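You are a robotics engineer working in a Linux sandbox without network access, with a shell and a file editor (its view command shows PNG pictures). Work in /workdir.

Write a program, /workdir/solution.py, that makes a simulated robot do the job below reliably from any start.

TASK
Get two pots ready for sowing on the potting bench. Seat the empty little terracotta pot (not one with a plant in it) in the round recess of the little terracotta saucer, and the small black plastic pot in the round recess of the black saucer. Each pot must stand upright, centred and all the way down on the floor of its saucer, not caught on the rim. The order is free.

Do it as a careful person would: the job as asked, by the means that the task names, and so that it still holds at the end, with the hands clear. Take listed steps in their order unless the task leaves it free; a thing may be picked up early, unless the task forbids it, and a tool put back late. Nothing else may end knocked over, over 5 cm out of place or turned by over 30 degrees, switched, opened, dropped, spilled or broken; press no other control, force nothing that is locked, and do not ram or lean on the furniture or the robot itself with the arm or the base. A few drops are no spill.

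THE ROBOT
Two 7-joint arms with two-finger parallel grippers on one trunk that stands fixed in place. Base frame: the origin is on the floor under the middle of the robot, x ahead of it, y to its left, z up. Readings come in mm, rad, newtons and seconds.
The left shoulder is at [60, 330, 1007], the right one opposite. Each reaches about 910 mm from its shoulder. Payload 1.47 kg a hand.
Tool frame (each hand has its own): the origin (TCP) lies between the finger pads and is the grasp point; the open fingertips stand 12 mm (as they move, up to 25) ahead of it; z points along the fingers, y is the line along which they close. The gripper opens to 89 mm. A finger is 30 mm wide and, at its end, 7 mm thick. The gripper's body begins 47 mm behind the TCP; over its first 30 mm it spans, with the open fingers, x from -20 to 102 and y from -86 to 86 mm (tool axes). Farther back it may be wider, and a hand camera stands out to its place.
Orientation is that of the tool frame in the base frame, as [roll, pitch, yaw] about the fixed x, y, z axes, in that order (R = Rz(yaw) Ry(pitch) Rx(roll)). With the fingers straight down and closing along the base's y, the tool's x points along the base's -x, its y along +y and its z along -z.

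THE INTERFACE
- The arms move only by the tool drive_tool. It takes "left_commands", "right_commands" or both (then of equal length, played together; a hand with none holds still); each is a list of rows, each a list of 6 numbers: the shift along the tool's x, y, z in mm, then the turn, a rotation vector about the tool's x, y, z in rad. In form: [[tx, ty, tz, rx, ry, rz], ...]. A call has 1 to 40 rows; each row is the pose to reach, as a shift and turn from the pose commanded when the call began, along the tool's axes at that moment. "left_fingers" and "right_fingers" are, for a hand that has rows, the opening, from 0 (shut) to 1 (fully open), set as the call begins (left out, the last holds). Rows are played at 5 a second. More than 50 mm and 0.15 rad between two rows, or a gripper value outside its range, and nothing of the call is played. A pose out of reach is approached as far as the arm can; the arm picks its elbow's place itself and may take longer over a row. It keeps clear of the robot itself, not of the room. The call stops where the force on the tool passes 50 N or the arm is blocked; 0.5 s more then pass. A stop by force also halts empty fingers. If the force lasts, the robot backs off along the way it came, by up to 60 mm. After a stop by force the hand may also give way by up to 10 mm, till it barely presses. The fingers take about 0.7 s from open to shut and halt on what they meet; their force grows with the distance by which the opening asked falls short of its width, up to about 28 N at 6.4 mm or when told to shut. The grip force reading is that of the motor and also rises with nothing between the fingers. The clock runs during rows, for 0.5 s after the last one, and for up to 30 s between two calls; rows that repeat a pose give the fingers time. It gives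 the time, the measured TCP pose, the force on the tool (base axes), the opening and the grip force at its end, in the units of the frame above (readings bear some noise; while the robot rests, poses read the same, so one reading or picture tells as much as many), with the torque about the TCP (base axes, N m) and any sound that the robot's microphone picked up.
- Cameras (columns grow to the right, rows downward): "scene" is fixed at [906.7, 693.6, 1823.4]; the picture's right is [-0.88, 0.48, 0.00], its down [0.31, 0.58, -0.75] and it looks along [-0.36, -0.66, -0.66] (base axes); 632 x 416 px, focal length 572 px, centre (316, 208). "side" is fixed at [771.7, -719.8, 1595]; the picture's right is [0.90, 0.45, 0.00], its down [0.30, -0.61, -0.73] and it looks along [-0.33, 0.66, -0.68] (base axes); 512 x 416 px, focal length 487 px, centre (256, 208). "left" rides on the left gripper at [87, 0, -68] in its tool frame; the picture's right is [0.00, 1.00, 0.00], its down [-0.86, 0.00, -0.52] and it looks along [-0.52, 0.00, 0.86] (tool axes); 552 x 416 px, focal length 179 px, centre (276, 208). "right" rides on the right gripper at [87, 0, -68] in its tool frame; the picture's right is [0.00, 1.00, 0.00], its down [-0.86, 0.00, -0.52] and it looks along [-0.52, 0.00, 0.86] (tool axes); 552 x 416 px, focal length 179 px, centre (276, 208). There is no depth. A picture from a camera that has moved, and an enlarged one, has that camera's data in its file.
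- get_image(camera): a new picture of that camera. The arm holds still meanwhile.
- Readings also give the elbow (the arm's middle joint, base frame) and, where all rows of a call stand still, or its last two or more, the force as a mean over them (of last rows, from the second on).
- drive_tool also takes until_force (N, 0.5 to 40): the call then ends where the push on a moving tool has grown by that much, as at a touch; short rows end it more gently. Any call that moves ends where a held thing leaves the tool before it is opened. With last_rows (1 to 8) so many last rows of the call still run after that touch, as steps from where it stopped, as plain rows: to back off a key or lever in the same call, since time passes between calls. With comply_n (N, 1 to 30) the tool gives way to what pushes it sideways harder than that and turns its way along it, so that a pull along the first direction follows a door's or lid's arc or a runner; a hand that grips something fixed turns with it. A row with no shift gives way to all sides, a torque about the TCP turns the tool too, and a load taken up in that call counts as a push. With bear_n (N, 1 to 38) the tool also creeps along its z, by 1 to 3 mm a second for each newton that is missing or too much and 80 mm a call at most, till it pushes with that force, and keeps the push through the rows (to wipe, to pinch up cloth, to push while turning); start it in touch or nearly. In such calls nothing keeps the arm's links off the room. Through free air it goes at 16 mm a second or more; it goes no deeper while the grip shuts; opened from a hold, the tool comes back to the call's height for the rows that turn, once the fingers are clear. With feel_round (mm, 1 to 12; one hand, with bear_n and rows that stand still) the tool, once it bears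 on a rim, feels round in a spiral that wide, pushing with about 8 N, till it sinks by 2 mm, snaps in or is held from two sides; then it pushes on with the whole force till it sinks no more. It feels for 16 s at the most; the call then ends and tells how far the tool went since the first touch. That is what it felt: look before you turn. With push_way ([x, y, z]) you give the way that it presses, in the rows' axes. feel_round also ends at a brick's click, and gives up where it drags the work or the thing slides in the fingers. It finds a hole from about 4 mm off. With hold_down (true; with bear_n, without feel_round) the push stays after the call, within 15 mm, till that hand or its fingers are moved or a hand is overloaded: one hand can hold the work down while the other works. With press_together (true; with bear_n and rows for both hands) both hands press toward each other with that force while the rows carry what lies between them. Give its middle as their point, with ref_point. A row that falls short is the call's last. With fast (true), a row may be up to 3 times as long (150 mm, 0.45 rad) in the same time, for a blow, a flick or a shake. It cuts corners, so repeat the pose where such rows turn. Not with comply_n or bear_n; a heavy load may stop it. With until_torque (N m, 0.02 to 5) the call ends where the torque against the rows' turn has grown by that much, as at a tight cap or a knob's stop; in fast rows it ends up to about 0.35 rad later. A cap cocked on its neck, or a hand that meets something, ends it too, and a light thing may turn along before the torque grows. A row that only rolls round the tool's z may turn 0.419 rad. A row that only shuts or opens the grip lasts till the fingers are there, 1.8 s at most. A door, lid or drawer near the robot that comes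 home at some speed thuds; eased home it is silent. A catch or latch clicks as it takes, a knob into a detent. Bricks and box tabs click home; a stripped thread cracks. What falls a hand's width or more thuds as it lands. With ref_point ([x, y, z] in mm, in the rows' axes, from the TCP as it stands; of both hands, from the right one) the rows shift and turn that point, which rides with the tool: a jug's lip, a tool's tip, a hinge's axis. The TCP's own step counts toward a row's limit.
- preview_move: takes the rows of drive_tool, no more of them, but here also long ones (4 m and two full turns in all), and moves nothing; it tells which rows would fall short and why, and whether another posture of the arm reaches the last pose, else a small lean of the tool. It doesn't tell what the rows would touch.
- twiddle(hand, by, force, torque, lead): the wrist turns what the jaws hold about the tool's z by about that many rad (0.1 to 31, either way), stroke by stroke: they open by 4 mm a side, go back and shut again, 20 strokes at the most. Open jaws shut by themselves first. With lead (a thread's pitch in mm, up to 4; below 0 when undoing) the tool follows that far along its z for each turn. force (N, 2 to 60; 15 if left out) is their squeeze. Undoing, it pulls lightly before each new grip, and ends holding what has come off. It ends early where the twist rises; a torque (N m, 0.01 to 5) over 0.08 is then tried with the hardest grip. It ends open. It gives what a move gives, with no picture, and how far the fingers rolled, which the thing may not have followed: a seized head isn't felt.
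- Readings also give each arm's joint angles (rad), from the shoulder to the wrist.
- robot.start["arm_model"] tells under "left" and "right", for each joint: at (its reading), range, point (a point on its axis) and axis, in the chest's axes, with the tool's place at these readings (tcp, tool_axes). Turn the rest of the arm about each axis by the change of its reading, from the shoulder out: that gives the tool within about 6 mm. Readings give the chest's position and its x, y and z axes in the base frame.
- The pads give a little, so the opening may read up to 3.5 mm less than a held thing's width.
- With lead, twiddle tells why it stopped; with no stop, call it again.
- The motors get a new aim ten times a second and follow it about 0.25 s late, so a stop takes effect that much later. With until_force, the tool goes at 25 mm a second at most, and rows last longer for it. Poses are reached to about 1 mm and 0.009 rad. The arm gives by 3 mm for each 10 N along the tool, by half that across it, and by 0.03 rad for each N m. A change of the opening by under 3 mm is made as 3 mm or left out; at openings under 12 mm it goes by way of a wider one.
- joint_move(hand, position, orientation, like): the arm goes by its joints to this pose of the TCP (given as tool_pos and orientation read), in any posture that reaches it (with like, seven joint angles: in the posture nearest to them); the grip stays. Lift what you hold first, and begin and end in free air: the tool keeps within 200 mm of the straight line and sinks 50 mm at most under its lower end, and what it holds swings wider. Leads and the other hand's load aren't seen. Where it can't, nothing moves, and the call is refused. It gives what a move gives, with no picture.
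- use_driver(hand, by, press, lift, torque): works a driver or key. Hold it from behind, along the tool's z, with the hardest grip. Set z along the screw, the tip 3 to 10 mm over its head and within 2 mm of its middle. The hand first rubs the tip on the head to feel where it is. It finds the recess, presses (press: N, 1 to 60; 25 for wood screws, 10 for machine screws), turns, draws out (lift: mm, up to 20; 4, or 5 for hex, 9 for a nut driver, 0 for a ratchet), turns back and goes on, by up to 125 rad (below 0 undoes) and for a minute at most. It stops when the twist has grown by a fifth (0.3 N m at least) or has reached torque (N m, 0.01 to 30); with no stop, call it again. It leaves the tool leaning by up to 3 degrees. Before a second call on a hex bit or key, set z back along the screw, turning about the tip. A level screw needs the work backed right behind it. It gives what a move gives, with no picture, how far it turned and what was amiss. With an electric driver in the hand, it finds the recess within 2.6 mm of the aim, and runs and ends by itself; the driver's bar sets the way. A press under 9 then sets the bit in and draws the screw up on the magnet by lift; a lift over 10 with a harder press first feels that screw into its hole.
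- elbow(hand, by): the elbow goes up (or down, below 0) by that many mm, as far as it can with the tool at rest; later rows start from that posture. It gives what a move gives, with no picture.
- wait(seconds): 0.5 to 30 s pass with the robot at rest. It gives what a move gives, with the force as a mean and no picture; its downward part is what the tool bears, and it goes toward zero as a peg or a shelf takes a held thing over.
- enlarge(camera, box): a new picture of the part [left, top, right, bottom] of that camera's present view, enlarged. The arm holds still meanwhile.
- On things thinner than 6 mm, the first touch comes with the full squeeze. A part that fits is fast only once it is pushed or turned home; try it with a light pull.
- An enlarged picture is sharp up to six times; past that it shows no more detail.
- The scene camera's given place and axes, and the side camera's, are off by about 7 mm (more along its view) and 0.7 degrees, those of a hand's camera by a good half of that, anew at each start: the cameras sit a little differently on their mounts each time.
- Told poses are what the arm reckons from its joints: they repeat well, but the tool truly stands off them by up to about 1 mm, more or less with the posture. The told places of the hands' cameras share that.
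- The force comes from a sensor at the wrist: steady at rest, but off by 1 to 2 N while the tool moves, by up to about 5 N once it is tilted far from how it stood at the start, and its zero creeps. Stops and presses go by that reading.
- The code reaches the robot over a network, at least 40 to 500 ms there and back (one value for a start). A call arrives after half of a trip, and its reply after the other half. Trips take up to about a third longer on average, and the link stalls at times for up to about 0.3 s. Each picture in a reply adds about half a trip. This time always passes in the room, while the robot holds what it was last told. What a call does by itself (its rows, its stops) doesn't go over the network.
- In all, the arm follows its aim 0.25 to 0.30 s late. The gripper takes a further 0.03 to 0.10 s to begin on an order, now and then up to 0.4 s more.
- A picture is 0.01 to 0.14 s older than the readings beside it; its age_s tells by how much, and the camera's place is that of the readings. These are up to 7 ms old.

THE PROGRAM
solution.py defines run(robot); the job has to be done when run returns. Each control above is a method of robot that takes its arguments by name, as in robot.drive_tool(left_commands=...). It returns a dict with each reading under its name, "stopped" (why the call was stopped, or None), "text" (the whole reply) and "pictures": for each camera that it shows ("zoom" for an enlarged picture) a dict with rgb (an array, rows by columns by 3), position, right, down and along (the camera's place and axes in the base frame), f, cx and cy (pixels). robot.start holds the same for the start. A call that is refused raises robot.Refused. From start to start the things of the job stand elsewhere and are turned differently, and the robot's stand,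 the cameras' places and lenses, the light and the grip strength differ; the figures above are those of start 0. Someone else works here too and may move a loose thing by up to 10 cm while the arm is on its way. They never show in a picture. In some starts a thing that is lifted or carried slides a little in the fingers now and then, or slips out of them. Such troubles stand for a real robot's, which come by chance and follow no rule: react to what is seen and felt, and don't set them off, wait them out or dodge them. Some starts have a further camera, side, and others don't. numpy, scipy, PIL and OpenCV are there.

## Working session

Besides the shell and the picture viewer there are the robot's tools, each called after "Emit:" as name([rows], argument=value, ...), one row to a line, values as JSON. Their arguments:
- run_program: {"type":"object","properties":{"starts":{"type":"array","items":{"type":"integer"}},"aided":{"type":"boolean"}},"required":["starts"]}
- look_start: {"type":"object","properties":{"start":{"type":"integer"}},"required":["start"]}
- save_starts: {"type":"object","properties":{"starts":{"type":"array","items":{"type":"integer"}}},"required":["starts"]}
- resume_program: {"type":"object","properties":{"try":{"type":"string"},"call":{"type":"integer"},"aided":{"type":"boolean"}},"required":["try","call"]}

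Start 0 reads:
time: 0.0
left_tool_pos: [385.0, 71.6, 1133.3]
left_orientation: [-3.141, 0.0, -3.141]
left_force: [0.0, 0.0, 0.0]
left_wrist_torque: [0.0, 0.0, 0.0]
left_opening: 88.8
left_gripper_force: 0.0
left_joint angles: [0.637, -0.19, 0.03, 1.768, 0.005, 1.564, -2.477]
left_elbow: [56.0, 330.8, 1305.0]
right_tool_pos: [315.3, -232.9, 1199.7]
right_orientation: [3.142, 0.0, -3.141]
right_force: [0.0, 0.0, 0.0]
right_wrist_torque: [0.0, 0.0, 0.0]
right_opening: 88.8
right_gripper_force: 0.1
right_joint angles: [1.173, -0.672, -0.424, 1.861, -0.274, 1.897, -2.398]
right_elbow: [24.0, -472.1, 1266.1]
chest position: [0.0, -0.2, 1007.0]
chest axes: [[1.0, 0.0, 0.0], [0.0, 1.0, 0.0], [0.0, 0.0, 1.0]]
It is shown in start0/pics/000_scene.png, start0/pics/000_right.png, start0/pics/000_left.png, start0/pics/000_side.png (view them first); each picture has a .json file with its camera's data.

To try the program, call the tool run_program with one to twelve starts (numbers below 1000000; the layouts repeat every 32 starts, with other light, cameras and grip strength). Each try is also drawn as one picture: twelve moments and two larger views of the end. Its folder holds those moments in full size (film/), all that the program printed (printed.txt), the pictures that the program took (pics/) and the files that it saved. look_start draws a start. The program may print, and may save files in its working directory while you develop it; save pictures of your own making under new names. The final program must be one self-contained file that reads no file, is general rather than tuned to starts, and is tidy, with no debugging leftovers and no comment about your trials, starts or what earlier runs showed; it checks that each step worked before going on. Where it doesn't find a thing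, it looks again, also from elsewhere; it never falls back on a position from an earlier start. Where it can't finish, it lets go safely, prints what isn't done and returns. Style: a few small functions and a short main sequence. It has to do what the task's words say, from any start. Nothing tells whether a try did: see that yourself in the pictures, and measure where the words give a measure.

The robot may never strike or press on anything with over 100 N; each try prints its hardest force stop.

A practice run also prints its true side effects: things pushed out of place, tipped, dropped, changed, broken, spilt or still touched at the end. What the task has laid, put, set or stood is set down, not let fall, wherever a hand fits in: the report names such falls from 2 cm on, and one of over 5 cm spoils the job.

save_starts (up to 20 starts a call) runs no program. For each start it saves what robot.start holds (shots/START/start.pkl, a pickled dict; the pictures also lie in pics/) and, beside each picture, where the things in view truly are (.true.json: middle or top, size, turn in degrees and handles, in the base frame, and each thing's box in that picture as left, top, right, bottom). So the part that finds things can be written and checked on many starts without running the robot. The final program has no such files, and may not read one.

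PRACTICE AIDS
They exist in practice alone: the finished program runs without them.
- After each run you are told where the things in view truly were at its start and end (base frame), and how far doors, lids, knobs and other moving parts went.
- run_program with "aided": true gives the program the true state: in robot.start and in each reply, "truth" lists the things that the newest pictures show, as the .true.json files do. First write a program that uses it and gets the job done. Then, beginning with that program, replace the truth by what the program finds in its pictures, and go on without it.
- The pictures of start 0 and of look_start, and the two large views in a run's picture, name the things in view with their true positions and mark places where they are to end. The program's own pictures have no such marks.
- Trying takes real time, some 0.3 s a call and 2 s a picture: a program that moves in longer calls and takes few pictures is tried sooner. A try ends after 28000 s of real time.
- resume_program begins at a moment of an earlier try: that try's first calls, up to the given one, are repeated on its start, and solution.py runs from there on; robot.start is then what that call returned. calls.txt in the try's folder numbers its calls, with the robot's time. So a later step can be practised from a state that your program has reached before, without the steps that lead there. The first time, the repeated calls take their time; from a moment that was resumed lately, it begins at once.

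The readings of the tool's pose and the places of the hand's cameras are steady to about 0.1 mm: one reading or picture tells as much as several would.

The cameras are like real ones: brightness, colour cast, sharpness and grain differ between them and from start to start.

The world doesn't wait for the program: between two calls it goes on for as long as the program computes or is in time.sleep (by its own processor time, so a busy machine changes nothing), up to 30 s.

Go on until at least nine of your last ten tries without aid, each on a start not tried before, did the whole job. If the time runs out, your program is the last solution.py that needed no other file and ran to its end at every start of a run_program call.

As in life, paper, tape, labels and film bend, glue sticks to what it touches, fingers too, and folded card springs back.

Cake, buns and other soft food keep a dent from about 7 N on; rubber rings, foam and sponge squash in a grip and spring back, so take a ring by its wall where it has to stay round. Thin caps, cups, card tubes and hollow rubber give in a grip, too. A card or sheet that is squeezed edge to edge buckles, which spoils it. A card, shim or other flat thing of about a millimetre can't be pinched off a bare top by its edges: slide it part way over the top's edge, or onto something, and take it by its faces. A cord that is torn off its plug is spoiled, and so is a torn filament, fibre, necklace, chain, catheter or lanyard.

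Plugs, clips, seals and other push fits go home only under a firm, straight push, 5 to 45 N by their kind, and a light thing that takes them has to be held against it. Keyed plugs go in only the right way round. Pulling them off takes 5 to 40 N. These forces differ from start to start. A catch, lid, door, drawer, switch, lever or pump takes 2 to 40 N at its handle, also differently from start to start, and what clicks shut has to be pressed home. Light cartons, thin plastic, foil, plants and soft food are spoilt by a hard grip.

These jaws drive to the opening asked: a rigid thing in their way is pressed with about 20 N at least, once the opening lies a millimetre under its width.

```bash
cd /workdir; ls -laR . | head -50; cat start0/pics/*.json; python3 --version; nproc
```

```text
.:
total 16
drwxr-xr-x  4 agent agent 4096 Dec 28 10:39 .
drwxr-xr-x 22 root  root  4096 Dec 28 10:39 ..
drwxr-xr-x  2 agent agent 4096 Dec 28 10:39 pics
drwxr-xr-x  3 agent agent 4096 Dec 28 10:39 start0

./pics:
total 8
drwxr-xr-x 2 agent agent 4096 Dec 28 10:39 .
drwxr-xr-x 4 agent agent 4096 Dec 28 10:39 ..

./start0:
total 12
drwxr-xr-x 3 agent agent 4096 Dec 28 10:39 .
drwxr-xr-x 4 agent agent 4096 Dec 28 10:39 ..
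drwxr-xr-x 2 agent agent 4096 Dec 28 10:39 pics

./start0/pics:
total 1428
drwxr-xr-x 2 agent agent   4096 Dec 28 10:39 .
drwxr-xr-x 3 agent agent   4096 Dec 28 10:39 ..
-rw-r--r-- 1 agent agent    193 Jan  1  1970 000_left.json
-rw-r--r-- 1 agent agent 317683 Jan  1  1970 000_left.png
-rw-r--r-- 1 agent agent    189 Jan  1  1970 000_right.json
-rw-r--r-- 1 agent agent 359088 Jan  1  1970 000_right.png
-rw-r--r-- 1 agent agent    196 Jan  1  1970 000_scene.json
-rw-r--r-- 1 agent agent 376695 Jan  1  1970 000_scene.png
-rw-r--r-- 1 agent agent    192 Jan  1  1970 000_side.json
-rw-r--r-- 1 agent agent 380666 Jan  1  1970 000_side.png
{"position": [298.0, 71.2, 1201.0], "right": [0.0013, 1.0, 0.0003], "down": [0.8561, -0.0013, 0.5169], "along": [0.5169, -0.0004, -0.8561], "f": 179.0, "cx": 276.0, "cy": 208.0, "age_s": 0.118}{"position": [228.1, -232.4, 1268.1], "right": [0.001, 1.0, 0.0005], "down": [0.856, -0.001, 0.517], "along": [0.517, -0.0001, -0.856], "f": 179.0, "cx": 276.0, "cy": 208.0, "age_s": 0.106}{"position": [906.7, 693.6, 1823.4], "right": [-0.8794, 0.4761, 0.0], "down": [0.3142, 0.5803, -0.7513], "along": [-0.3577, -0.6607, -0.6599], "f": 571.5, "cx": 316.0, "cy": 208.0, "age_s": 0.111}{"position": [771.7, -719.8, 1595.0], "right": [0.8955, 0.445, 0.0], "down": [0.3024, -0.6085, -0.7337], "along": [-0.3265, 0.657, -0.6795], "f": 486.8, "cx": 256.0, "cy": 208.0, "age_s": 0.1}Python 3.13.15
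2
```

View /workdir/start0/pics/000_scene.png

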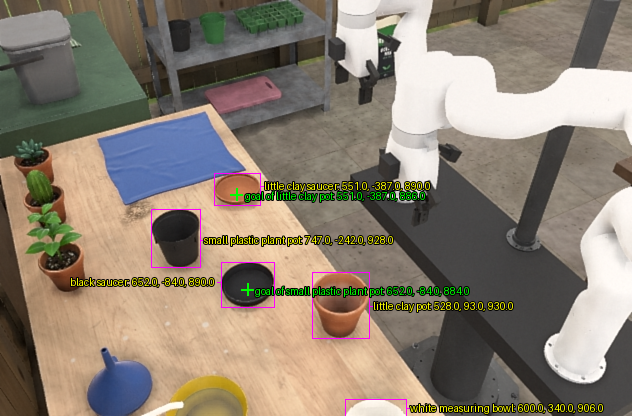

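View /workdir/start0/pics/000_right.png

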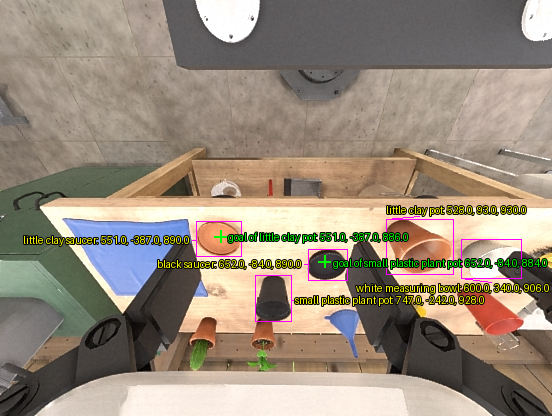

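View /workdir/start0/pics/000_left.png

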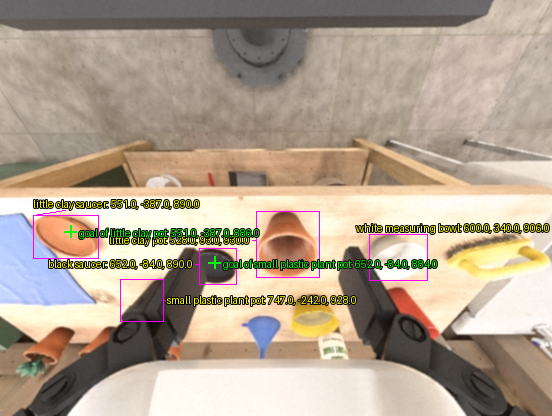

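View /workdir/start0/pics/000_side.png

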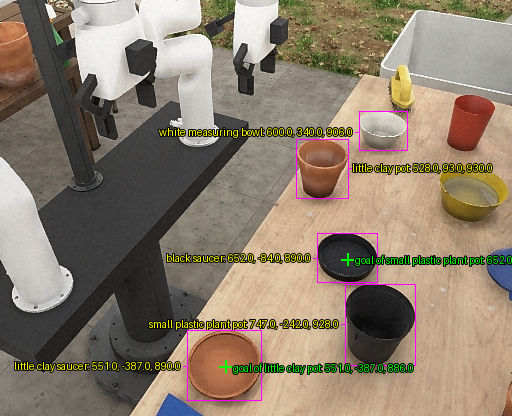

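Emit:
save_starts(starts=[0,1,2,3,4,5,6,7,8,9,10,11,12,13,14,15])

```text
shots/0: start.pkl, pics/000_scene.true.json, pics/000_right.true.json, pics/000_left.true.json, pics/000_side.true.json
shots/1: start.pkl, pics/000_scene.true.json, pics/000_right.true.json, pics/000_left.true.json, pics/000_side.true.json
shots/2: start.pkl, pics/000_scene.true.json, pics/000_right.true.json, pics/000_left.true.json, pics/000_side.true.json
shots/3: start.pkl, pics/000_scene.true.json, pics/000_right.true.json, pics/000_left.true.json, pics/000_side.true.json
shots/4: start.pkl, pics/000_scene.true.json, pics/000_right.true.json, pics/000_left.true.json, pics/000_side.true.json
shots/5: start.pkl, pics/000_scene.true.json, pics/000_right.true.json, pics/000_left.true.json, pics/000_side.true.json
shots/6: start.pkl, pics/000_scene.true.json, pics/000_right.true.json, pics/000_left.true.json, pics/000_side.true.json
shots/7: start.pkl, pics/000_scene.true.json, pics/000_right.true.json, pics/000_left.true.json, pics/000_side.true.json
shots/8: start.pkl, pics/000_scene.true.json, pics/000_right.true.json, pics/000_left.true.json, pics/000_side.true.json
shots/9: start.pkl, pics/000_scene.true.json, pics/000_right.true.json, pics/000_left.true.json, pics/000_side.true.json
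shots/10: start.pkl, pics/000_scene.true.json, pics/000_right.true.json, pics/000_left.true.json, pics/000_side.true.json
shots/11: start.pkl, pics/000_scene.true.json, pics/000_right.true.json, pics/000_left.true.json, pics/000_side.true.json
shots/12: start.pkl, pics/000_scene.true.json, pics/000_right.true.json, pics/000_left.true.json, pics/000_side.true.json
shots/13: start.pkl, pics/000_scene.true.json, pics/000_right.true.json, pics/000_left.true.json, pics/000_side.true.json
shots/14: start.pkl, pics/000_scene.true.json, pics/000_right.true.json, pics/000_left.true.json, pics/000_side.true.json
shots/15: start.pkl, pics/000_scene.true.json, pics/000_right.true.json, pics/000_left.true.json, pics/000_side.true.json
```

```bash
cd /workdir; ls -R shots/1; cat shots/0/pics/000_scene.true.json; echo; python3 -c "
import pickle
s=pickle.load(open('shots/0/start.pkl','rb'))
for k,v in s.items():
    if k=='pictures':
        for c,p in v.items(): print(c,{a:(b if a!='rgb' else b.shape) for a,b in p.items()})
    else: print(k,':',v)
"; pip list 2>/dev/null
```

```text
shots/1:
pics
start.pkl

shots/1/pics:
000_left.json
000_left.png
000_left.true.json
000_right.json
000_right.png
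000_right.true.json
000_scene.json
000_scene.png
000_scene.true.json
000_side.json
000_side.png
000_side.true.json
{"time_s": 0.0, "things": [{"name": "little clay pot", "centre": [528.0, 93.0, 930.0], "size": [110.0, 110.0, 101.0], "yaw": -63.0, "tilt": 0, "foot_top_z": [880.0, 981.0], "box": [312, 272, 369, 338]}, {"name": "clay saucer", "top": [551.0, -387.0, 886.0], "size": [71.0, 71.0], "yaw": 177.0}, {"name": "small plastic plant pot", "centre": [747.0, -242.0, 928.0], "size": [104.0, 104.0, 96.0], "yaw": -85.0, "tilt": 0, "foot_top_z": [880.0, 976.0], "box": [151, 209, 200, 267]}, {"name": "black saucer", "top": [652.0, -84.0, 884.0], "size": [75.0, 75.0], "yaw": 152.0}, {"name": "black saucer", "centre": [652.0, -84.0, 890.0], "size": [114.0, 114.0, 20.0], "yaw": 152.0, "tilt": 0, "foot_top_z": [880.0, 900.0], "box": [221, 262, 274, 307]}, {"name": "white measuring bowl", "centre": [600.0, 340.0, 906.0], "size": [116.0, 113.0, 51.0], "yaw": 0.0, "tilt": 0, "foot_top_z": [880.0, 931.0], "box": [345, 399, 406, 416]}, {"name": "little clay saucer", "centre": [551.0, -387.0, 890.0], "size": [116.0, 114.0, 20.0], "yaw": 177.0, "tilt": 0, "foot_top_z": [880.0, 900.0], "box": [214, 173, 260, 205]}]}
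stopped : None
text : time: 0.0
left_tool_pos: [385.0, 71.6, 1133.3]
left_orientation: [-3.141, 0.0, -3.141]
left_force: [0.0, 0.0, 0.0]
left_wrist_torque: [0.0, 0.0, 0.0]
left_opening: 88.8
left_gripper_force: 0.0
left_joint angles: [0.637, -0.19, 0.03, 1.768, 0.005, 1.564, -2.477]
left_elbow: [56.0, 330.8, 1305.0]
right_tool_pos: [315.3, -232.9, 1199.7]
right_orientation: [3.142, 0.0, -3.141]
right_force: [0.0, 0.0, 0.0]
right_wrist_torque: [0.0, 0.0, 0.0]
right_opening: 88.8
right_gripper_force: 0.1
right_joint angles: [1.173, -0.672, -0.424, 1.861, -0.274, 1.897, -2.398]
right_elbow: [24.0, -472.1, 1266.1]
chest position: [0.0, -0.2, 1007.0]
chest axes: [[1.0, 0.0, 0.0], [0.0, 1.0, 0.0], [0.0, 0.0, 1.0]]
time : 0.0
left_tool_pos : [385.0, 71.6, 1133.3]
left_orientation : [-3.141, 0.0, -3.141]
left_force : [0.0, 0.0, 0.0]
left_wrist_torque : [0.0, 0.0, 0.0]
left_opening : 88.8
left_gripper_force : 0.0
left_joint angles : [0.637, -0.19, 0.03, 1.768, 0.005, 1.564, -2.477]
left_elbow : [56.0, 330.8, 1305.0]
right_tool_pos : [315.3, -232.9, 1199.7]
right_orientation : [3.142, 0.0, -3.141]
right_force : [0.0, 0.0, 0.0]
right_wrist_torque : [0.0, 0.0, 0.0]
right_opening : 88.8
right_gripper_force : 0.1
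right_joint angles : [1.173, -0.672, -0.424, 1.861, -0.274, 1.897, -2.398]
right_elbow : [24.0, -472.1, 1266.1]
chest position : [0.0, -0.2, 1007.0]
chest axes : [[1.0, 0.0, 0.0], [0.0, 1.0, 0.0], [0.0, 0.0, 1.0]]
scene {'position': array([ 906.7,  693.6, 1823.4]), 'right': array([-0.8794,  0.4761,  0.    ]), 'down': array([ 0.3142,  0.5803, -0.7513]), 'along': array([-0.3577, -0.6607, -0.6599]), 'f': 571.5, 'cx': 316.0, 'cy': 208.0, 'age_s': 0.111, 'rgb': (416, 632, 3)}
right {'position': array([ 228.1, -232.4, 1268.1]), 'right': array([1.e-03, 1.e+00, 5.e-04]), 'down': array([ 0.856, -0.001,  0.517]), 'along': array([ 5.17e-01, -1.00e-04, -8.56e-01]), 'f': 179.0, 'cx': 276.0, 'cy': 208.0, 'age_s': 0.106, 'rgb': (416, 552, 3)}
left {'position': array([ 298. ,   71.2, 1201. ]), 'right': array([1.3e-03, 1.0e+00, 3.0e-04]), 'down': array([ 0.8561, -0.0013,  0.5169]), 'along': array([ 5.169e-01, -4.000e-04, -8.561e-01]), 'f': 179.0, 'cx': 276.0, 'cy': 208.0, 'age_s': 0.118, 'rgb': (416, 552, 3)}
side {'position': array([ 771.7, -719.8, 1595. ]), 'right': array([0.8955, 0.445 , 0.    ]), 'down': array([ 0.3024, -0.6085, -0.7337]), 'along': array([-0.3265,  0.657 , -0.6795]), 'f': 486.8, 'cx': 256.0, 'cy': 208.0, 'age_s': 0.1, 'rgb': (416, 512, 3)}
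arm_model : {'left': {'at': [0.63792, -0.19024, 0.02932, 1.76732, 0.00541, 1.56434, -2.47592], 'range': [[-3.05433, 3.05433], [-2.02458, 2.05949], [-3.05433, 3.05433], [-0.05236, 3.15905], [-3.05433, 3.05433], [-1.65806, 3.10669], [-3.05433, 3.05433]], 'point': [[60.0, 330.0, 0.0], [60.0, 330.0, 0.0], [15.5, 363.0, 287.7], [56.0, 331.1, 297.6], [325.3, 118.7, 373.0], [325.3, 118.7, 373.0], [385.0, 71.7, 276.0]], 'axis': [[0.0, 0.0, -1.0], [0.5955, 0.8034, 0.0], [0.152, -0.1126, -0.982], [0.6183, 0.7859, 0.0055], [-0.7859, 0.6183, 0.0063], [0.6183, 0.7859, 0.0001], [-0.0001, 0.0, 1.0]], 'slides': [False, False, False, False, False, False, False], 'tcp': [385.0, 71.7, 126.2], 'tool_axes': [[-1.0, 0.0008, -0.0001], [0.0008, 1.0, 0.0], [0.0001, 0.0, -1.0]]}, 'right': {'at': [1.17286, -0.67213, -0.42446, 1.85965, -0.27437, 1.89717, -2.39843], 'range': [[-3.05433, 3.05433], [-2.02458, 2.05949], [-3.05433, 3.05433], [-0.05236, 3.15905], [-3.05433, 3.05433], [-1.65806, 3.10669], [-3.05433, 3.05433]], 'point': [[60.0, -330.0, 0.0], [60.0, -330.0, 0.0], [-10.7, -498.2, 229.3], [23.7, -472.1, 259.1], [259.2, -284.3, 439.6], [259.2, -284.3, 439.6], [315.2, -232.9, 342.7]], 'axis': [[0.0, 0.0, 1.0], [-0.9218, 0.3876, 0.0], [-0.2413, -0.574, 0.7825], [-0.7151, 0.6503, 0.2565], [0.6976, 0.6406, 0.321], [-0.6763, 0.7366, -0.0001], [0.0003, 0.0002, -1.0]], 'slides': [False, False, False, False, False, False, False], 'tcp': [315.3, -232.9, 192.9], 'tool_axes': [[-1.0, 0.0004, -0.0003], [0.0004, 1.0, 0.0002], [0.0003, 0.0002, -1.0]]}}
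```

Emit:
save_starts(starts=[16,17,18,19])

```text
shots/16: start.pkl, pics/000_scene.true.json, pics/000_right.true.json, pics/000_left.true.json, pics/000_side.true.json
shots/17: start.pkl, pics/000_scene.true.json, pics/000_right.true.json, pics/000_left.true.json, pics/000_side.true.json
shots/18: start.pkl, pics/000_scene.true.json, pics/000_right.true.json, pics/000_left.true.json, pics/000_side.true.json
shots/19: start.pkl, pics/000_scene.true.json, pics/000_right.true.json, pics/000_left.true.json, pics/000_side.true.json
```

```bash
cd /workdir; python3 -c "
import pickle,json,glob
import numpy as np
for i in range(20):
    s=pickle.load(open(f'shots/{i}/start.pkl','rb'))
    print('---',i,list(s['pictures']),s['left_tool_pos'],s['right_tool_pos'],s['chest position'],s['left_orientation'],s['right_orientation'])
    print('   ',[(c,p['position'].tolist(),p['f'],p['rgb'].shape) for c,p in s['pictures'].items() if c in('scene','side')], s['pictures']['left']['f'])
    T={}
    for f in glob.glob(f'shots/{i}/pics/*.true.json'):
        for t in json.load(open(f))['things']:
            T[t['name']+('T' if 'top' in t else '')]=t
    for k in sorted(T):
        t=T[k]; print('   ',k,t.get('centre',t.get('top')),t['size'],t.get('foot_top_z'))
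"; python3 -c "import scipy,cv2,PIL,numpy;print(scipy.__version__,cv2.__version__,numpy.__version__)"; python3 -c "import matplotlib"; python3 -c "import sklearn"; python3 -c "import torch"; which gcc g++ cc
```

```text
--- 0 ['scene', 'right', 'left', 'side'] [385.0, 71.6, 1133.3] [315.3, -232.9, 1199.7] [0.0, -0.2, 1007.0] [-3.141, 0.0, -3.141] [3.142, 0.0, -3.141]
    [('scene', [906.7, 693.6, 1823.4], 571.5, (416, 632, 3)), ('side', [771.7, -719.8, 1595.0], 486.8, (416, 512, 3))] 179.0
    black saucer [652.0, -84.0, 890.0] [114.0, 114.0, 20.0] [880.0, 900.0]
    black saucerT [652.0, -84.0, 884.0] [75.0, 75.0] None
    clay saucerT [551.0, -387.0, 886.0] [71.0, 71.0] None
    little clay pot [528.0, 93.0, 930.0] [110.0, 110.0, 101.0] [880.0, 981.0]
    little clay saucer [551.0, -387.0, 890.0] [116.0, 114.0, 20.0] [880.0, 900.0]
    small plastic plant pot [747.0, -242.0, 928.0] [104.0, 104.0, 96.0] [880.0, 976.0]
    white measuring bowl [600.0, 340.0, 906.0] [116.0, 113.0, 51.0] [880.0, 931.0]
--- 1 ['scene', 'right', 'left', 'side'] [379.7, 455.8, 1156.7] [314.2, 61.3, 1187.5] [0.0, 0.0, 1007.0] [-3.141, 0.0, -3.141] [-3.141, 0.002, -3.142]
    [('scene', [803.4, -29.3, 1705.2], 515.6, (416, 632, 3)), ('side', [1427.4, 264.9, 2304.8], 571.5, (416, 512, 3))] 179.0
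    black saucer [419.0, 306.0, 890.0] [114.0, 114.0, 20.0] [880.0, 900.0]
    black saucerT [419.0, 306.0, 884.0] [75.0, 75.0] None
    clay saucerT [716.0, 273.0, 886.0] [71.0, 71.0] None
    funnel [579.0, 677.0, 942.0] [135.0, 115.0, 125.0] [880.0, 1005.0]
    liquid plant food [430.0, 854.0, 985.0] [82.0, 82.0, 210.0] [880.0, 1090.0]
    little clay pot [327.0, 443.0, 930.0] [110.0, 110.0, 101.0] [880.0, 981.0]
1.16.1 4.12.0 2.3.5Traceback (most recent call last):
  File "<string>", line 13, in <module>
    t=T[k]; print('   ',k,t.get('centre',t.get('top')),t['size'],t.get('foot_top_z'))
                                                       ~^^^^^^^^
KeyError: 'size'
Traceback (most recent call last):
  File "<string>", line 1, in <module>
    import matplotlib
ModuleNotFoundError: No module named 'matplotlib'
Traceback (most recent call last):
  File "<string>", line 1, in <module>
    import sklearn
ModuleNotFoundError: No module named 'sklearn'
Traceback (most recent call last):
  File "<string>", line 1, in <module>
    import torch
ModuleNotFoundError: No module named 'torch'
which: no gcc in (/usr/local/sbin:/usr/local/bin:/usr/sbin:/usr/bin:/sbin:/bin)
which: no g++ in (/usr/local/sbin:/usr/local/bin:/usr/sbin:/usr/bin:/sbin:/bin)
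which: no cc in (/usr/local/sbin:/usr/local/bin:/usr/sbin:/usr/bin:/sbin:/bin)
```

Emit:
save_starts(starts=[20,21])

```text
shots/20: start.pkl, pics/000_scene.true.json, pics/000_right.true.json, pics/000_left.true.json, pics/000_side.true.json
shots/21: start.pkl, pics/000_scene.true.json, pics/000_right.true.json, pics/000_left.true.json, pics/000_side.true.json
```

```bash
cd /workdir; cat > summ.py <<'E'
import pickle,json,glob,sys
import numpy as np
for i in range(22):
    s=pickle.load(open(f'shots/{i}/start.pkl','rb'))
    print('---',i,len(s['pictures']),s['left_tool_pos'],s['right_tool_pos'],s['chest position'])
    print('   ',[(c,p['position'].tolist(),p['f']) for c,p in s['pictures'].items() if c in('scene','side')], s['pictures']['left']['f'])
    T={}
    for f in glob.glob(f'shots/{i}/pics/*.true.json'):
        for t in json.load(open(f))['things']:
            T[t['name']+('T' if 'top' in t else '')]=t
    o=[]
    for k in sorted(T):
        t=T[k]
        if k in('black saucer','little clay pot','little clay saucer','small plastic plant pot'):
            o.append(f"{k.split()[-2][:5]}{k.split()[-1][:3]} {[int(x) for x in t['centre']]}{[int(x) for x in t['size']]}")
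    print('   ',' '.join(o))
    print('   ',[k for k in T if k not in('black saucer','little clay pot','little clay saucer','small plastic plant pot','black saucerT','clay saucerT')])
E
python3 summ.py
```

```text
--- 0 4 [385.0, 71.6, 1133.3] [315.3, -232.9, 1199.7] [0.0, -0.2, 1007.0]
    [('scene', [906.7, 693.6, 1823.4], 571.5), ('side', [771.7, -719.8, 1595.0], 486.8)] 179.0
    blacksau [652, -84, 890][114, 114, 20] claypot [528, 93, 930][110, 110, 101] claysau [551, -387, 890][116, 114, 20] plantpot [747, -242, 928][104, 104, 96]
    ['white measuring bowl']
--- 1 4 [379.7, 455.8, 1156.7] [314.2, 61.3, 1187.5] [0.0, 0.0, 1007.0]
    [('scene', [803.4, -29.3, 1705.2], 515.6), ('side', [1427.4, 264.9, 2304.8], 571.5)] 179.0
    blacksau [419, 306, 890][114, 114, 20] claypot [327, 443, 930][110, 110, 101] plantpot [669, 536, 928][104, 104, 96]
    ['yellow bowl of vinegar', 'funnel', 'plant food pump', 'white measuring bowl', 'liquid plant food']
--- 2 4 [369.5, 126.6, 1169.3] [330.9, -209.0, 1170.9] [0.1, 0.1, 1006.9]
    [('scene', [777.4, 374.1, 1583.1], 490.8), ('side', [930.1, -588.7, 1583.2], 483.7)] 179.0
    claypot [553, 41, 930][110, 110, 101] claysau [613, -396, 890][116, 114, 20] plantpot [698, -33, 928][104, 104, 96]
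    ['white measuring bowl']
--- 3 4 [379.1, 572.1, 1109.1] [349.3, -177.2, 1120.4] [0.0, -0.0, 1007.0]
    [('scene', [715.3, 765.9, 1712.3], 493.6), ('side', [674.4, -564.0, 1711.2], 478.0)] 179.0
    blacksau [574, -122, 890][114, 114, 20] claypot [546, 69, 930][110, 110, 101] claysau [672, -314, 890][116, 114, 20] plantpot [763, -45, 928][104, 104, 96]
    ['scrubbing brush', 'white measuring bowl']
--- 4 4 [385.2, 66.4, 1193.2] [350.3, -175.8, 1202.3] [-0.0, 0.1, 1007.0]
    [('scene', [995.3, -418.8, 1611.0], 449.0), ('side', [929.9, 297.9, 1610.8], 428.9)] 179.0
    claypot [686, 90, 930][110, 110, 101] claysau [591, -221, 890][116, 114, 20] plantpot [778, -282, 928][104, 104, 96]
    []
--- 5 4 [379.5, 93.5, 1149.5] [346.9, -181.4, 1110.3] [-0.1, 0.0, 1007.0]
    [('scene', [967.2, 487.9, 1544.6], 571.5), ('side', [868.7, 1196.4, 1979.0], 571.5)] 179.0
    blacksau [526, -149, 890][114, 114, 20] claypot [522, 177, 930][110, 110, 101] claysau [576, -350, 890][116, 114, 20] plantpot [764, -106, 928][104, 104, 96]
    ['white measuring bowl']
--- 6 4 [410.0, 524.6, 1153.7] [294.9, -258.3, 1168.2] [0.0, -0.1, 1007.0]
    [('scene', [797.7, -608.5, 1653.6], 375.0), ('side', [1019.8, -1142.4, 2131.1], 571.5)] 179.0
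    claypot [608, 113, 930][110, 110, 101] plantpot [538, -295, 928][104, 104, 96]
    ['scrubbing brush', 'white measuring bowl']
--- 7 4 [378.2, 573.3, 1077.2] [352.5, -169.0, 1104.2] [-0.0, 0.0, 1007.0]
    [('scene', [990.6, -310.0, 1836.5], 430.9), ('side', [966.0, 501.4, 1837.0], 391.2)] 179.0
    blacksau [703, -22, 890][114, 114, 20] claypot [719, 149, 930][110, 110, 101] plantpot [665, -163, 928][104, 104, 96]
    ['scrubbing brush', 'white measuring bowl']
--- 8 4 [385.1, 70.6, 1099.4] [371.0, -276.3, 1136.6] [0.1, -0.2, 1007.0]
    [('scene', [718.7, 418.1, 1575.6], 465.9), ('side', [444.5, -749.4, 1575.5], 456.6)] 179.0
    claypot [762, 30, 930][110, 110, 101] claysau [527, -375, 890][116, 114, 20] plantpot [822, -308, 928][104, 104, 96]
    ['white measuring bowl']
--- 9 4 [353.5, 168.7, 1182.2] [359.9, -154.8, 1112.2] [-0.0, -0.1, 1007.1]
    [('scene', [540.2, 591.1, 1632.1], 450.4), ('side', [1156.1, 603.0, 1872.6], 571.5)] 179.0
    blacksau [528, 4, 890][114, 114, 20] claypot [532, 234, 930][110, 110, 101] plantpot [717, -27, 928][104, 104, 96]
    ['white measuring bowl']
--- 10 4 [386.2, 64.9, 1188.8] [308.0, -241.8, 1172.7] [0.1, -0.0, 1007.1]
    [('scene', [435.9, 508.3, 1638.5], 488.4), ('side', [1044.0, 255.4, 1678.0], 478.4)] 179.0
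    blacksau [561, -138, 890][114, 114, 20] claypot [556, 147, 930][110, 110, 101] claysau [547, -339, 890][116, 114, 20] plantpot [811, -247, 928][104, 104, 96]
    []
--- 11 4 [383.2, 566.2, 1117.8] [334.4, -204.8, 1126.5] [-0.2, 0.1, 1007.0]
    [('scene', [1071.0, 490.1, 1726.0], 489.9), ('side', [761.6, -790.3, 1975.3], 571.5)] 179.0
    claypot [568, 153, 930][110, 110, 101] claysau [636, -346, 890][116, 114, 20] plantpot [700, -185, 928][104, 104, 96]
    ['scrubbing brush', 'white measuring bowl']
--- 12 4 [462.6, 13.9, 1105.6] [342.3, -311.0, 1163.7] [0.0, -0.1, 1007.0]
    [('scene', [989.0, -368.3, 1659.9], 426.7), ('side', [738.8, 194.1, 1665.3], 499.3)] 179.0
    blacksau [541, -211, 890][114, 114, 20] claypot [766, -114, 930][110, 110, 101] claysau [550, -376, 890][116, 114, 20] plantpot [786, -370, 928][104, 104, 96]
    ['yellow bowl of vinegar', 'white measuring bowl']
--- 13 4 [374.7, 442.4, 1180.8] [320.0, 13.8, 1197.2] [0.1, -0.1, 1007.1]
    [('scene', [834.7, -198.3, 1602.2], 509.0), ('side', [163.7, 860.9, 1601.6], 457.3)] 179.0
    blacksau [354, 403, 890][114, 114, 20] claypot [548, 605, 930][110, 110, 101] claysau [593, 353, 890][116, 114, 20] plantpot [819, 416, 928][104, 104, 96]
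    ['white measuring bowl']
--- 14 4 [375.7, 111.4, 1203.7] [311.6, -237.5, 1170.0] [0.0, 0.2, 1007.0]
    [('scene', [947.5, 709.5, 1769.6], 571.5), ('side', [610.5, 1176.4, 1931.0], 571.5)] 179.0
    blacksau [544, -194, 890][114, 114, 20] claypot [582, 132, 930][110, 110, 101] claysau [534, -442, 890][116, 114, 20] plantpot [714, -113, 928][104, 104, 96]
    ['white measuring bowl']
--- 15 4 [370.2, 127.2, 1205.1] [342.3, -190.1, 1190.2] [0.1, 0.0, 1007.0]
    [('scene', [719.8, -728.2, 1463.3], 499.9), ('side', [734.3, 918.7, 1643.7], 571.5)] 179.0
    blacksau [609, -100, 890][114, 114, 20] claypot [594, 167, 930][110, 110, 101] claysau [560, -279, 890][116, 114, 20] plantpot [758, -287, 928][104, 104, 96]
    ['white measuring bowl']
--- 16 4 [364.6, 142.7, 1140.7] [363.2, -145.5, 1113.2] [-0.2, -0.1, 1006.9]
    [('scene', [720.4, 554.6, 1476.2], 551.2), ('side', [911.1, 1161.2, 1873.9], 571.5)] 179.0
    blacksau [553, -67, 890][114, 114, 20] claypot [518, 130, 930][110, 110, 101] plantpot [712, 20, 928][104, 104, 96]
    ['white measuring bowl']
--- 17 4 [412.9, 209.9, 1128.7] [366.2, -139.3, 1123.9] [-0.0, -0.2, 1007.0]
    [('scene', [707.0, -555.9, 1513.6], 520.6), ('side', [1043.9, 379.3, 1513.8], 554.8)] 179.0
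    blacksau [547, 5, 890][114, 114, 20] claypot [565, 173, 930][110, 110, 101] claysau [577, -155, 890][116, 114, 20] plantpot [773, -133, 928][104, 104, 96]
    ['white measuring bowl']
--- 18 4 [316.7, 46.6, 1191.2] [311.1, -238.6, 1196.7] [0.1, 0.1, 1007.1]
    [('scene', [1147.8, 214.5, 1964.8], 571.5), ('side', [675.6, -731.5, 1670.8], 472.5)] 179.0
    claypot [581, -78, 930][110, 110, 101] claysau [539, -417, 890][116, 114, 20] plantpot [757, -248, 928][104, 104, 96]
    []
--- 19 4 [386.8, 561.9, 1170.9] [355.3, -165.6, 1129.9] [0.2, 0.0, 1007.1]
    [('scene', [1084.4, -196.6, 1806.9], 404.8), ('side', [954.5, 714.0, 1687.4], 399.8)] 179.0
    blacksau [537, -62, 890][114, 114, 20] claypot [640, 159, 930][110, 110, 101] claysau [606, -220, 890][116, 114, 20] plantpot [821, -288, 928][104, 104, 96]
    ['scrubbing brush', 'white measuring bowl']
--- 20 4 [419.9, 506.2, 1077.5] [300.4, -251.8, 1172.9] [0.1, 0.0, 1007.2]
    [('scene', [1046.7, -638.0, 1545.4], 493.4), ('side', [1139.6, 433.2, 1695.8], 378.5)] 179.0
    claypot [633, 30, 930][110, 110, 101] claysau [608, -413, 890][116, 114, 20] plantpot [787, -365, 928][104, 104, 96]
    ['scrubbing brush', 'white measuring bowl', 'red cup of grit']
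--- 21 4 [382.7, 82.4, 1195.9] [350.3, -174.8, 1102.1] [-0.1, 0.0, 1007.2]
    [('scene', [758.9, 447.2, 1663.8], 445.1), ('side', [1032.4, -248.5, 1663.8], 467.2)] 179.0
    blacksau [636, -19, 890][114, 114, 20] claypot [561, 195, 930][110, 110, 101] claysau [540, -295, 890][116, 114, 20] plantpot [739, -229, 928][104, 104, 96]
    ['white measuring bowl']
```

```bash
cd /workdir; cat > mont.py <<'E'
import pickle,sys,numpy as np,cv2
def mont(ims,cols,scale=1.0):
    h=max(i.shape[0] for i in ims);w=max(i.shape[1] for i in ims)
    rows=(len(ims)+cols-1)//cols
    M=np.zeros((rows*h,cols*w,3),np.uint8)
    for k,i in enumerate(ims):
        M[k//cols*h:k//cols*h+i.shape[0],k%cols*w:k%cols*w+i.shape[1]]=i
    if scale!=1: M=cv2.resize(M,None,fx=scale,fy=scale,interpolation=cv2.INTER_AREA)
    return M
if __name__=='__main__':
    cam=sys.argv[1]; ids=[int(a) for a in sys.argv[3:]]
    ims=[]
    for i in ids:
        im=pickle.load(open(f'shots/{i}/start.pkl','rb'))['pictures'][cam]['rgb'][:,:,::-1].copy()
        cv2.putText(im,str(i),(5,25),0,0.8,(0,255,255),2); ims.append(im)
    cv2.imwrite(sys.argv[2],mont(ims,3))
E
mkdir -p v; python3 mont.py scene v/m1.png 1 2 3 4 5 6 7 8 9;python3 mont.py scene v/m2.png 10 11 12 13 14 15 16 17 18; cat shots/6/pics/000_scene.true.json
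```

```text
{"time_s": 0.0, "things": [{"name": "little clay pot", "centre": [608.0, 113.0, 930.0], "size": [110.0, 110.0, 101.0], "yaw": -101.0, "tilt": 0, "foot_top_z": [880.0, 981.0], "box": [381, 173, 423, 221]}, {"name": "clay saucer", "top": [700.0, -352.0, 886.0], "size": [71.0, 71.0], "yaw": 178.0}, {"name": "small plastic plant pot", "centre": [538.0, -295.0, 928.0], "size": [104.0, 104.0, 96.0], "yaw": 145.0, "tilt": 0, "foot_top_z": [880.0, 976.0], "box": [267, 269, 317, 328]}, {"name": "black saucer", "top": [701.0, -197.0, 884.0], "size": [75.0, 75.0], "yaw": -94.0}, {"name": "scrubbing brush", "centre": [599.0, 503.0, 922.0], "size": [163.0, 63.0, 84.0], "yaw": -70.0, "tilt": 0, "foot_top_z": [880.0, 964.0], "handles": [[596.0, 512.0, 955.0]], "box": [431, 111, 452, 153]}, {"name": "white measuring bowl", "centre": [600.0, 290.0, 906.0], "size": [116.0, 113.0, 51.0], "yaw": 0.0, "tilt": 0, "foot_top_z": [880.0, 931.0], "box": [401, 151, 440, 184]}]}
```

View /workdir/v/m1.png

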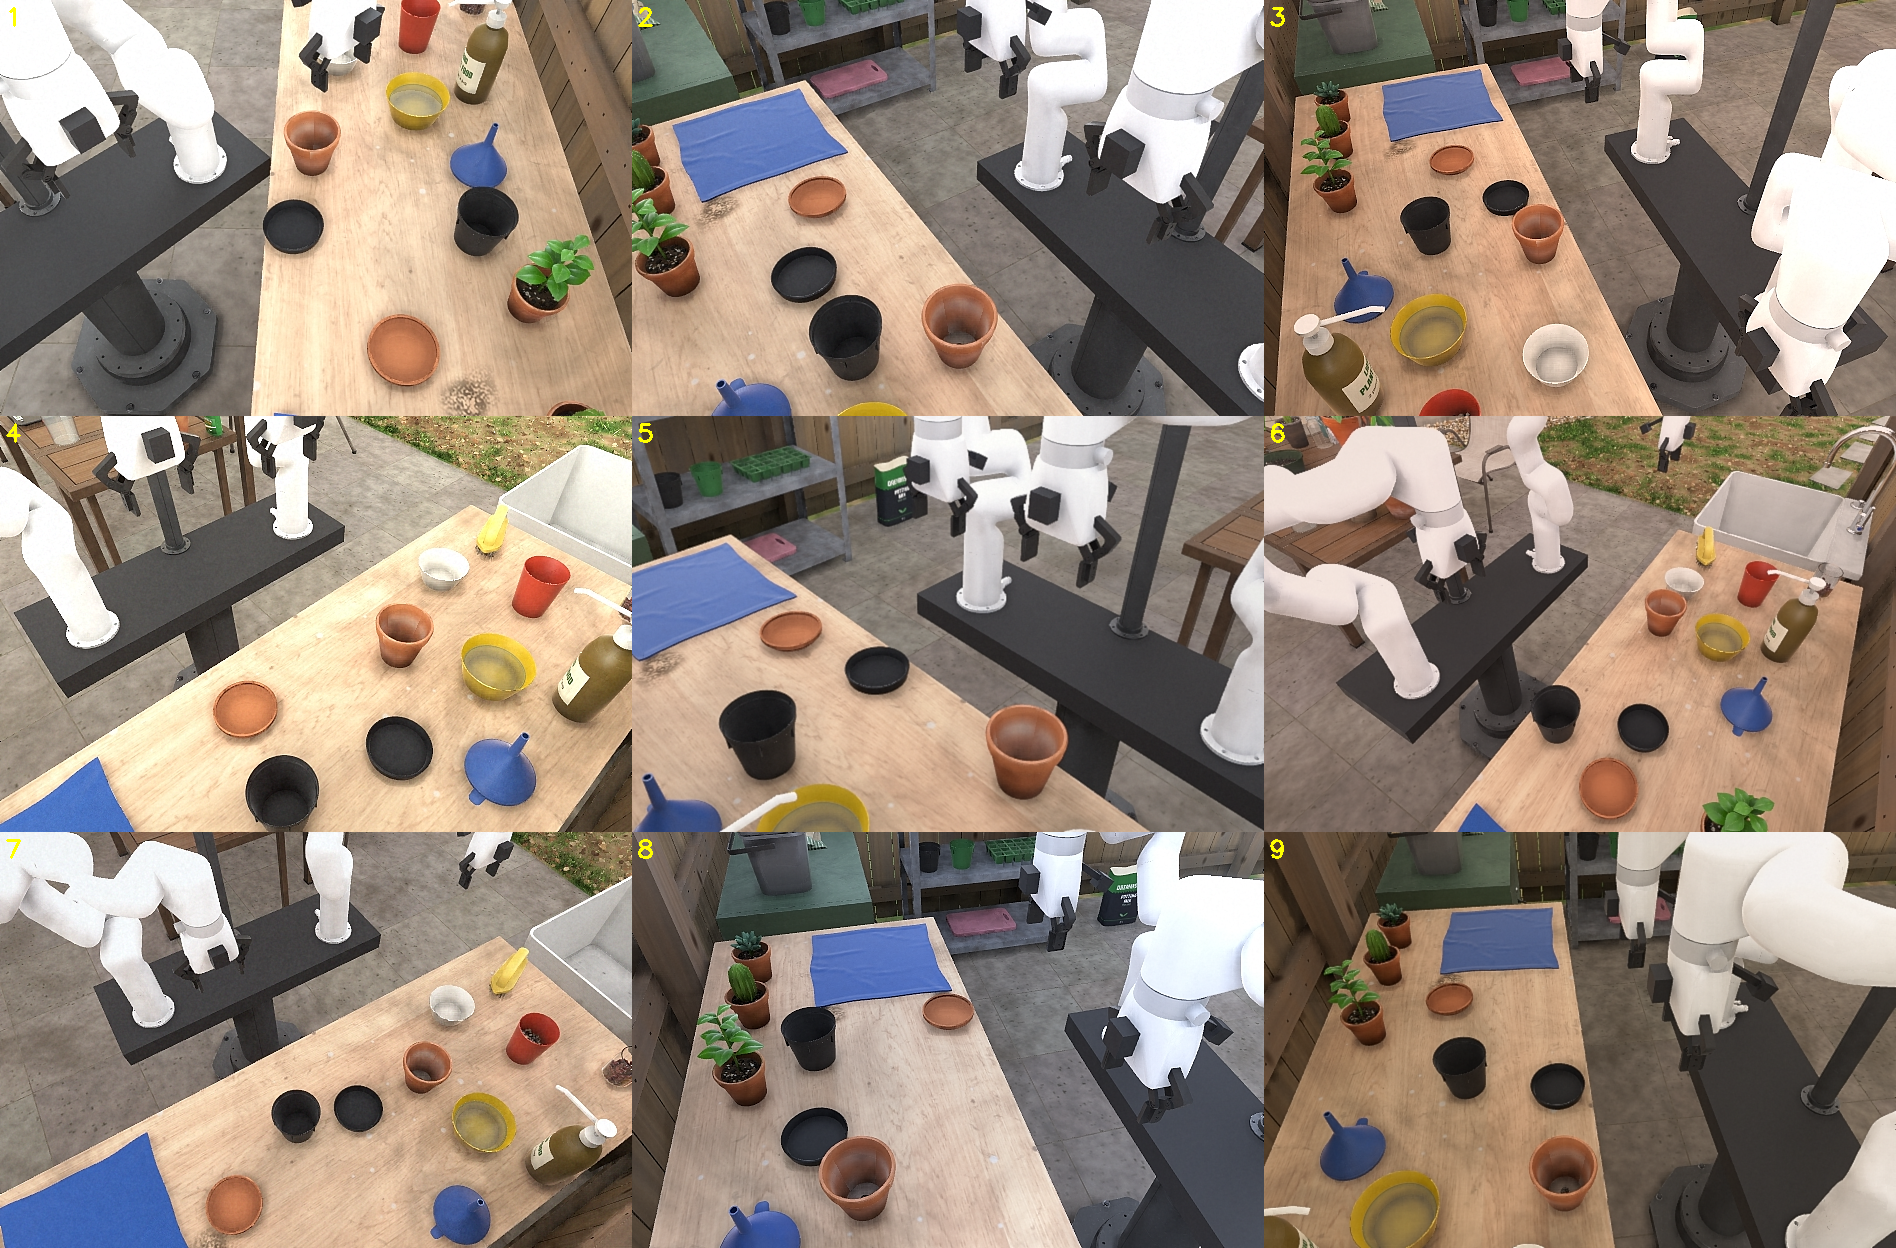

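View /workdir/v/m2.png

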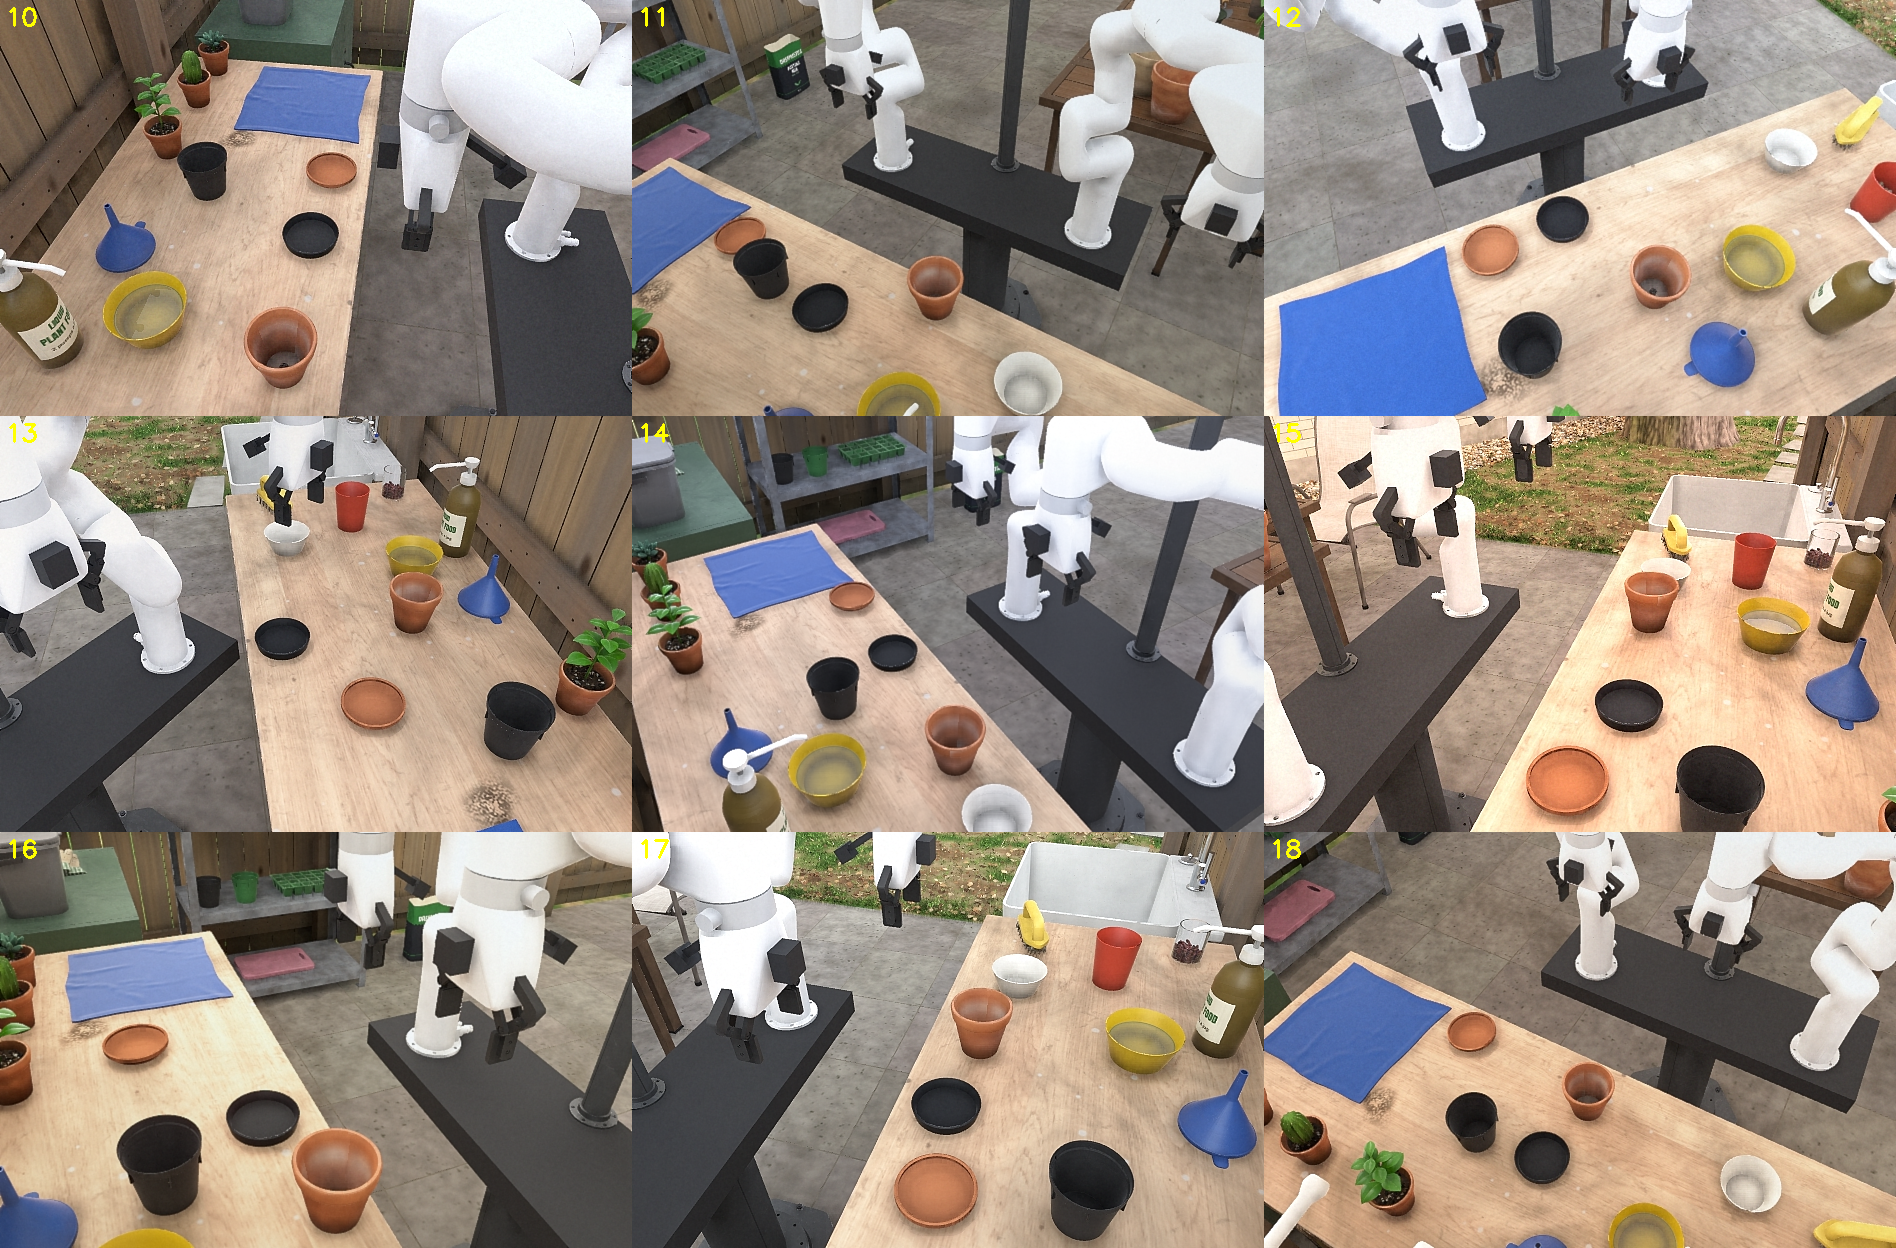

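```bash
cd /workdir; cat > solution.py <<'E'
import numpy as np, pickle, time
from scipy.spatial.transform import Rotation as Rot
def run(robot):
    st=robot.start; S={'r':st}; log=[]
    T={t['name']+('T' if 'top' in t else ''):t for t in st['truth']} if isinstance(st['truth'],list) else print(st['truth'])
    print(st['truth'])
    def pose(h):
        r=S['r']; return np.array(r[h+'_tool_pos']),Rot.from_euler('xyz',r[h+'_orientation'])
    def move(h,p,R,**k):
        p0,R0=pose(h); d=R0.inv().apply(np.array(p)-p0); w=(R0.inv()*R).as_rotvec()
        n=int(max(np.linalg.norm(d)/40,np.linalg.norm(w)/.12))+1
        rows=[list(np.r_[d,w]*(i+1)/n) for i in range(n)]
        print('PREV',robot.preview_move(**{h+'_commands':rows}))
        S['r']=r=robot.drive_tool(**{h+'_commands':rows},**k)
        print(r['text'],list(r.get('pictures',{})),[k for k in r]); log.append(r)
    def proj(c,P):
        d=np.array(P)-c['position']; z=d@c['along']; return c['cx']+c['f']*d@c['right']/z,c['cy']+c['f']*d@c['down']/z,c['f']/z
    for cam in('scene','side'):
      c=st['pictures'][cam]
      for n in ['little clay pot','small plastic plant pot','black saucer','little clay saucer']:
        u,v,s=proj(c,T[n]['centre']); 
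        b=[int(u-52),int(v-45),int(u+52),int(v+45)]
        try:
            r=robot.enlarge(camera=cam,box=b); log.append(r)
            print(b,r['text'],{k:(v if k!='rgb' else v.shape) for k,v in r['pictures']['zoom'].items()})
        except robot.Refused as e: print('ref',e)
    D=Rot.from_euler('xyz',[np.pi,0,np.pi])
    move('right',[690,-242,1080],D)
    r=robot.get_image(camera='right'); log.append(r); print(r['text'])
    r=robot.enlarge(camera='right',box=[176,130,376,330]); log.append(r);print(r['text'],{k:(v if k!='rgb' else v.shape) for k,v in r['pictures']['zoom'].items()})
    move('right',[551,-387,1000],D)
    r=robot.get_image(camera='right'); log.append(r)
    move('left',[528,93,1080],D)
    r=robot.get_image(camera='left'); log.append(r)
    pickle.dump(log,open('log.pkl','wb'))
E
```

```text
(no output)
```

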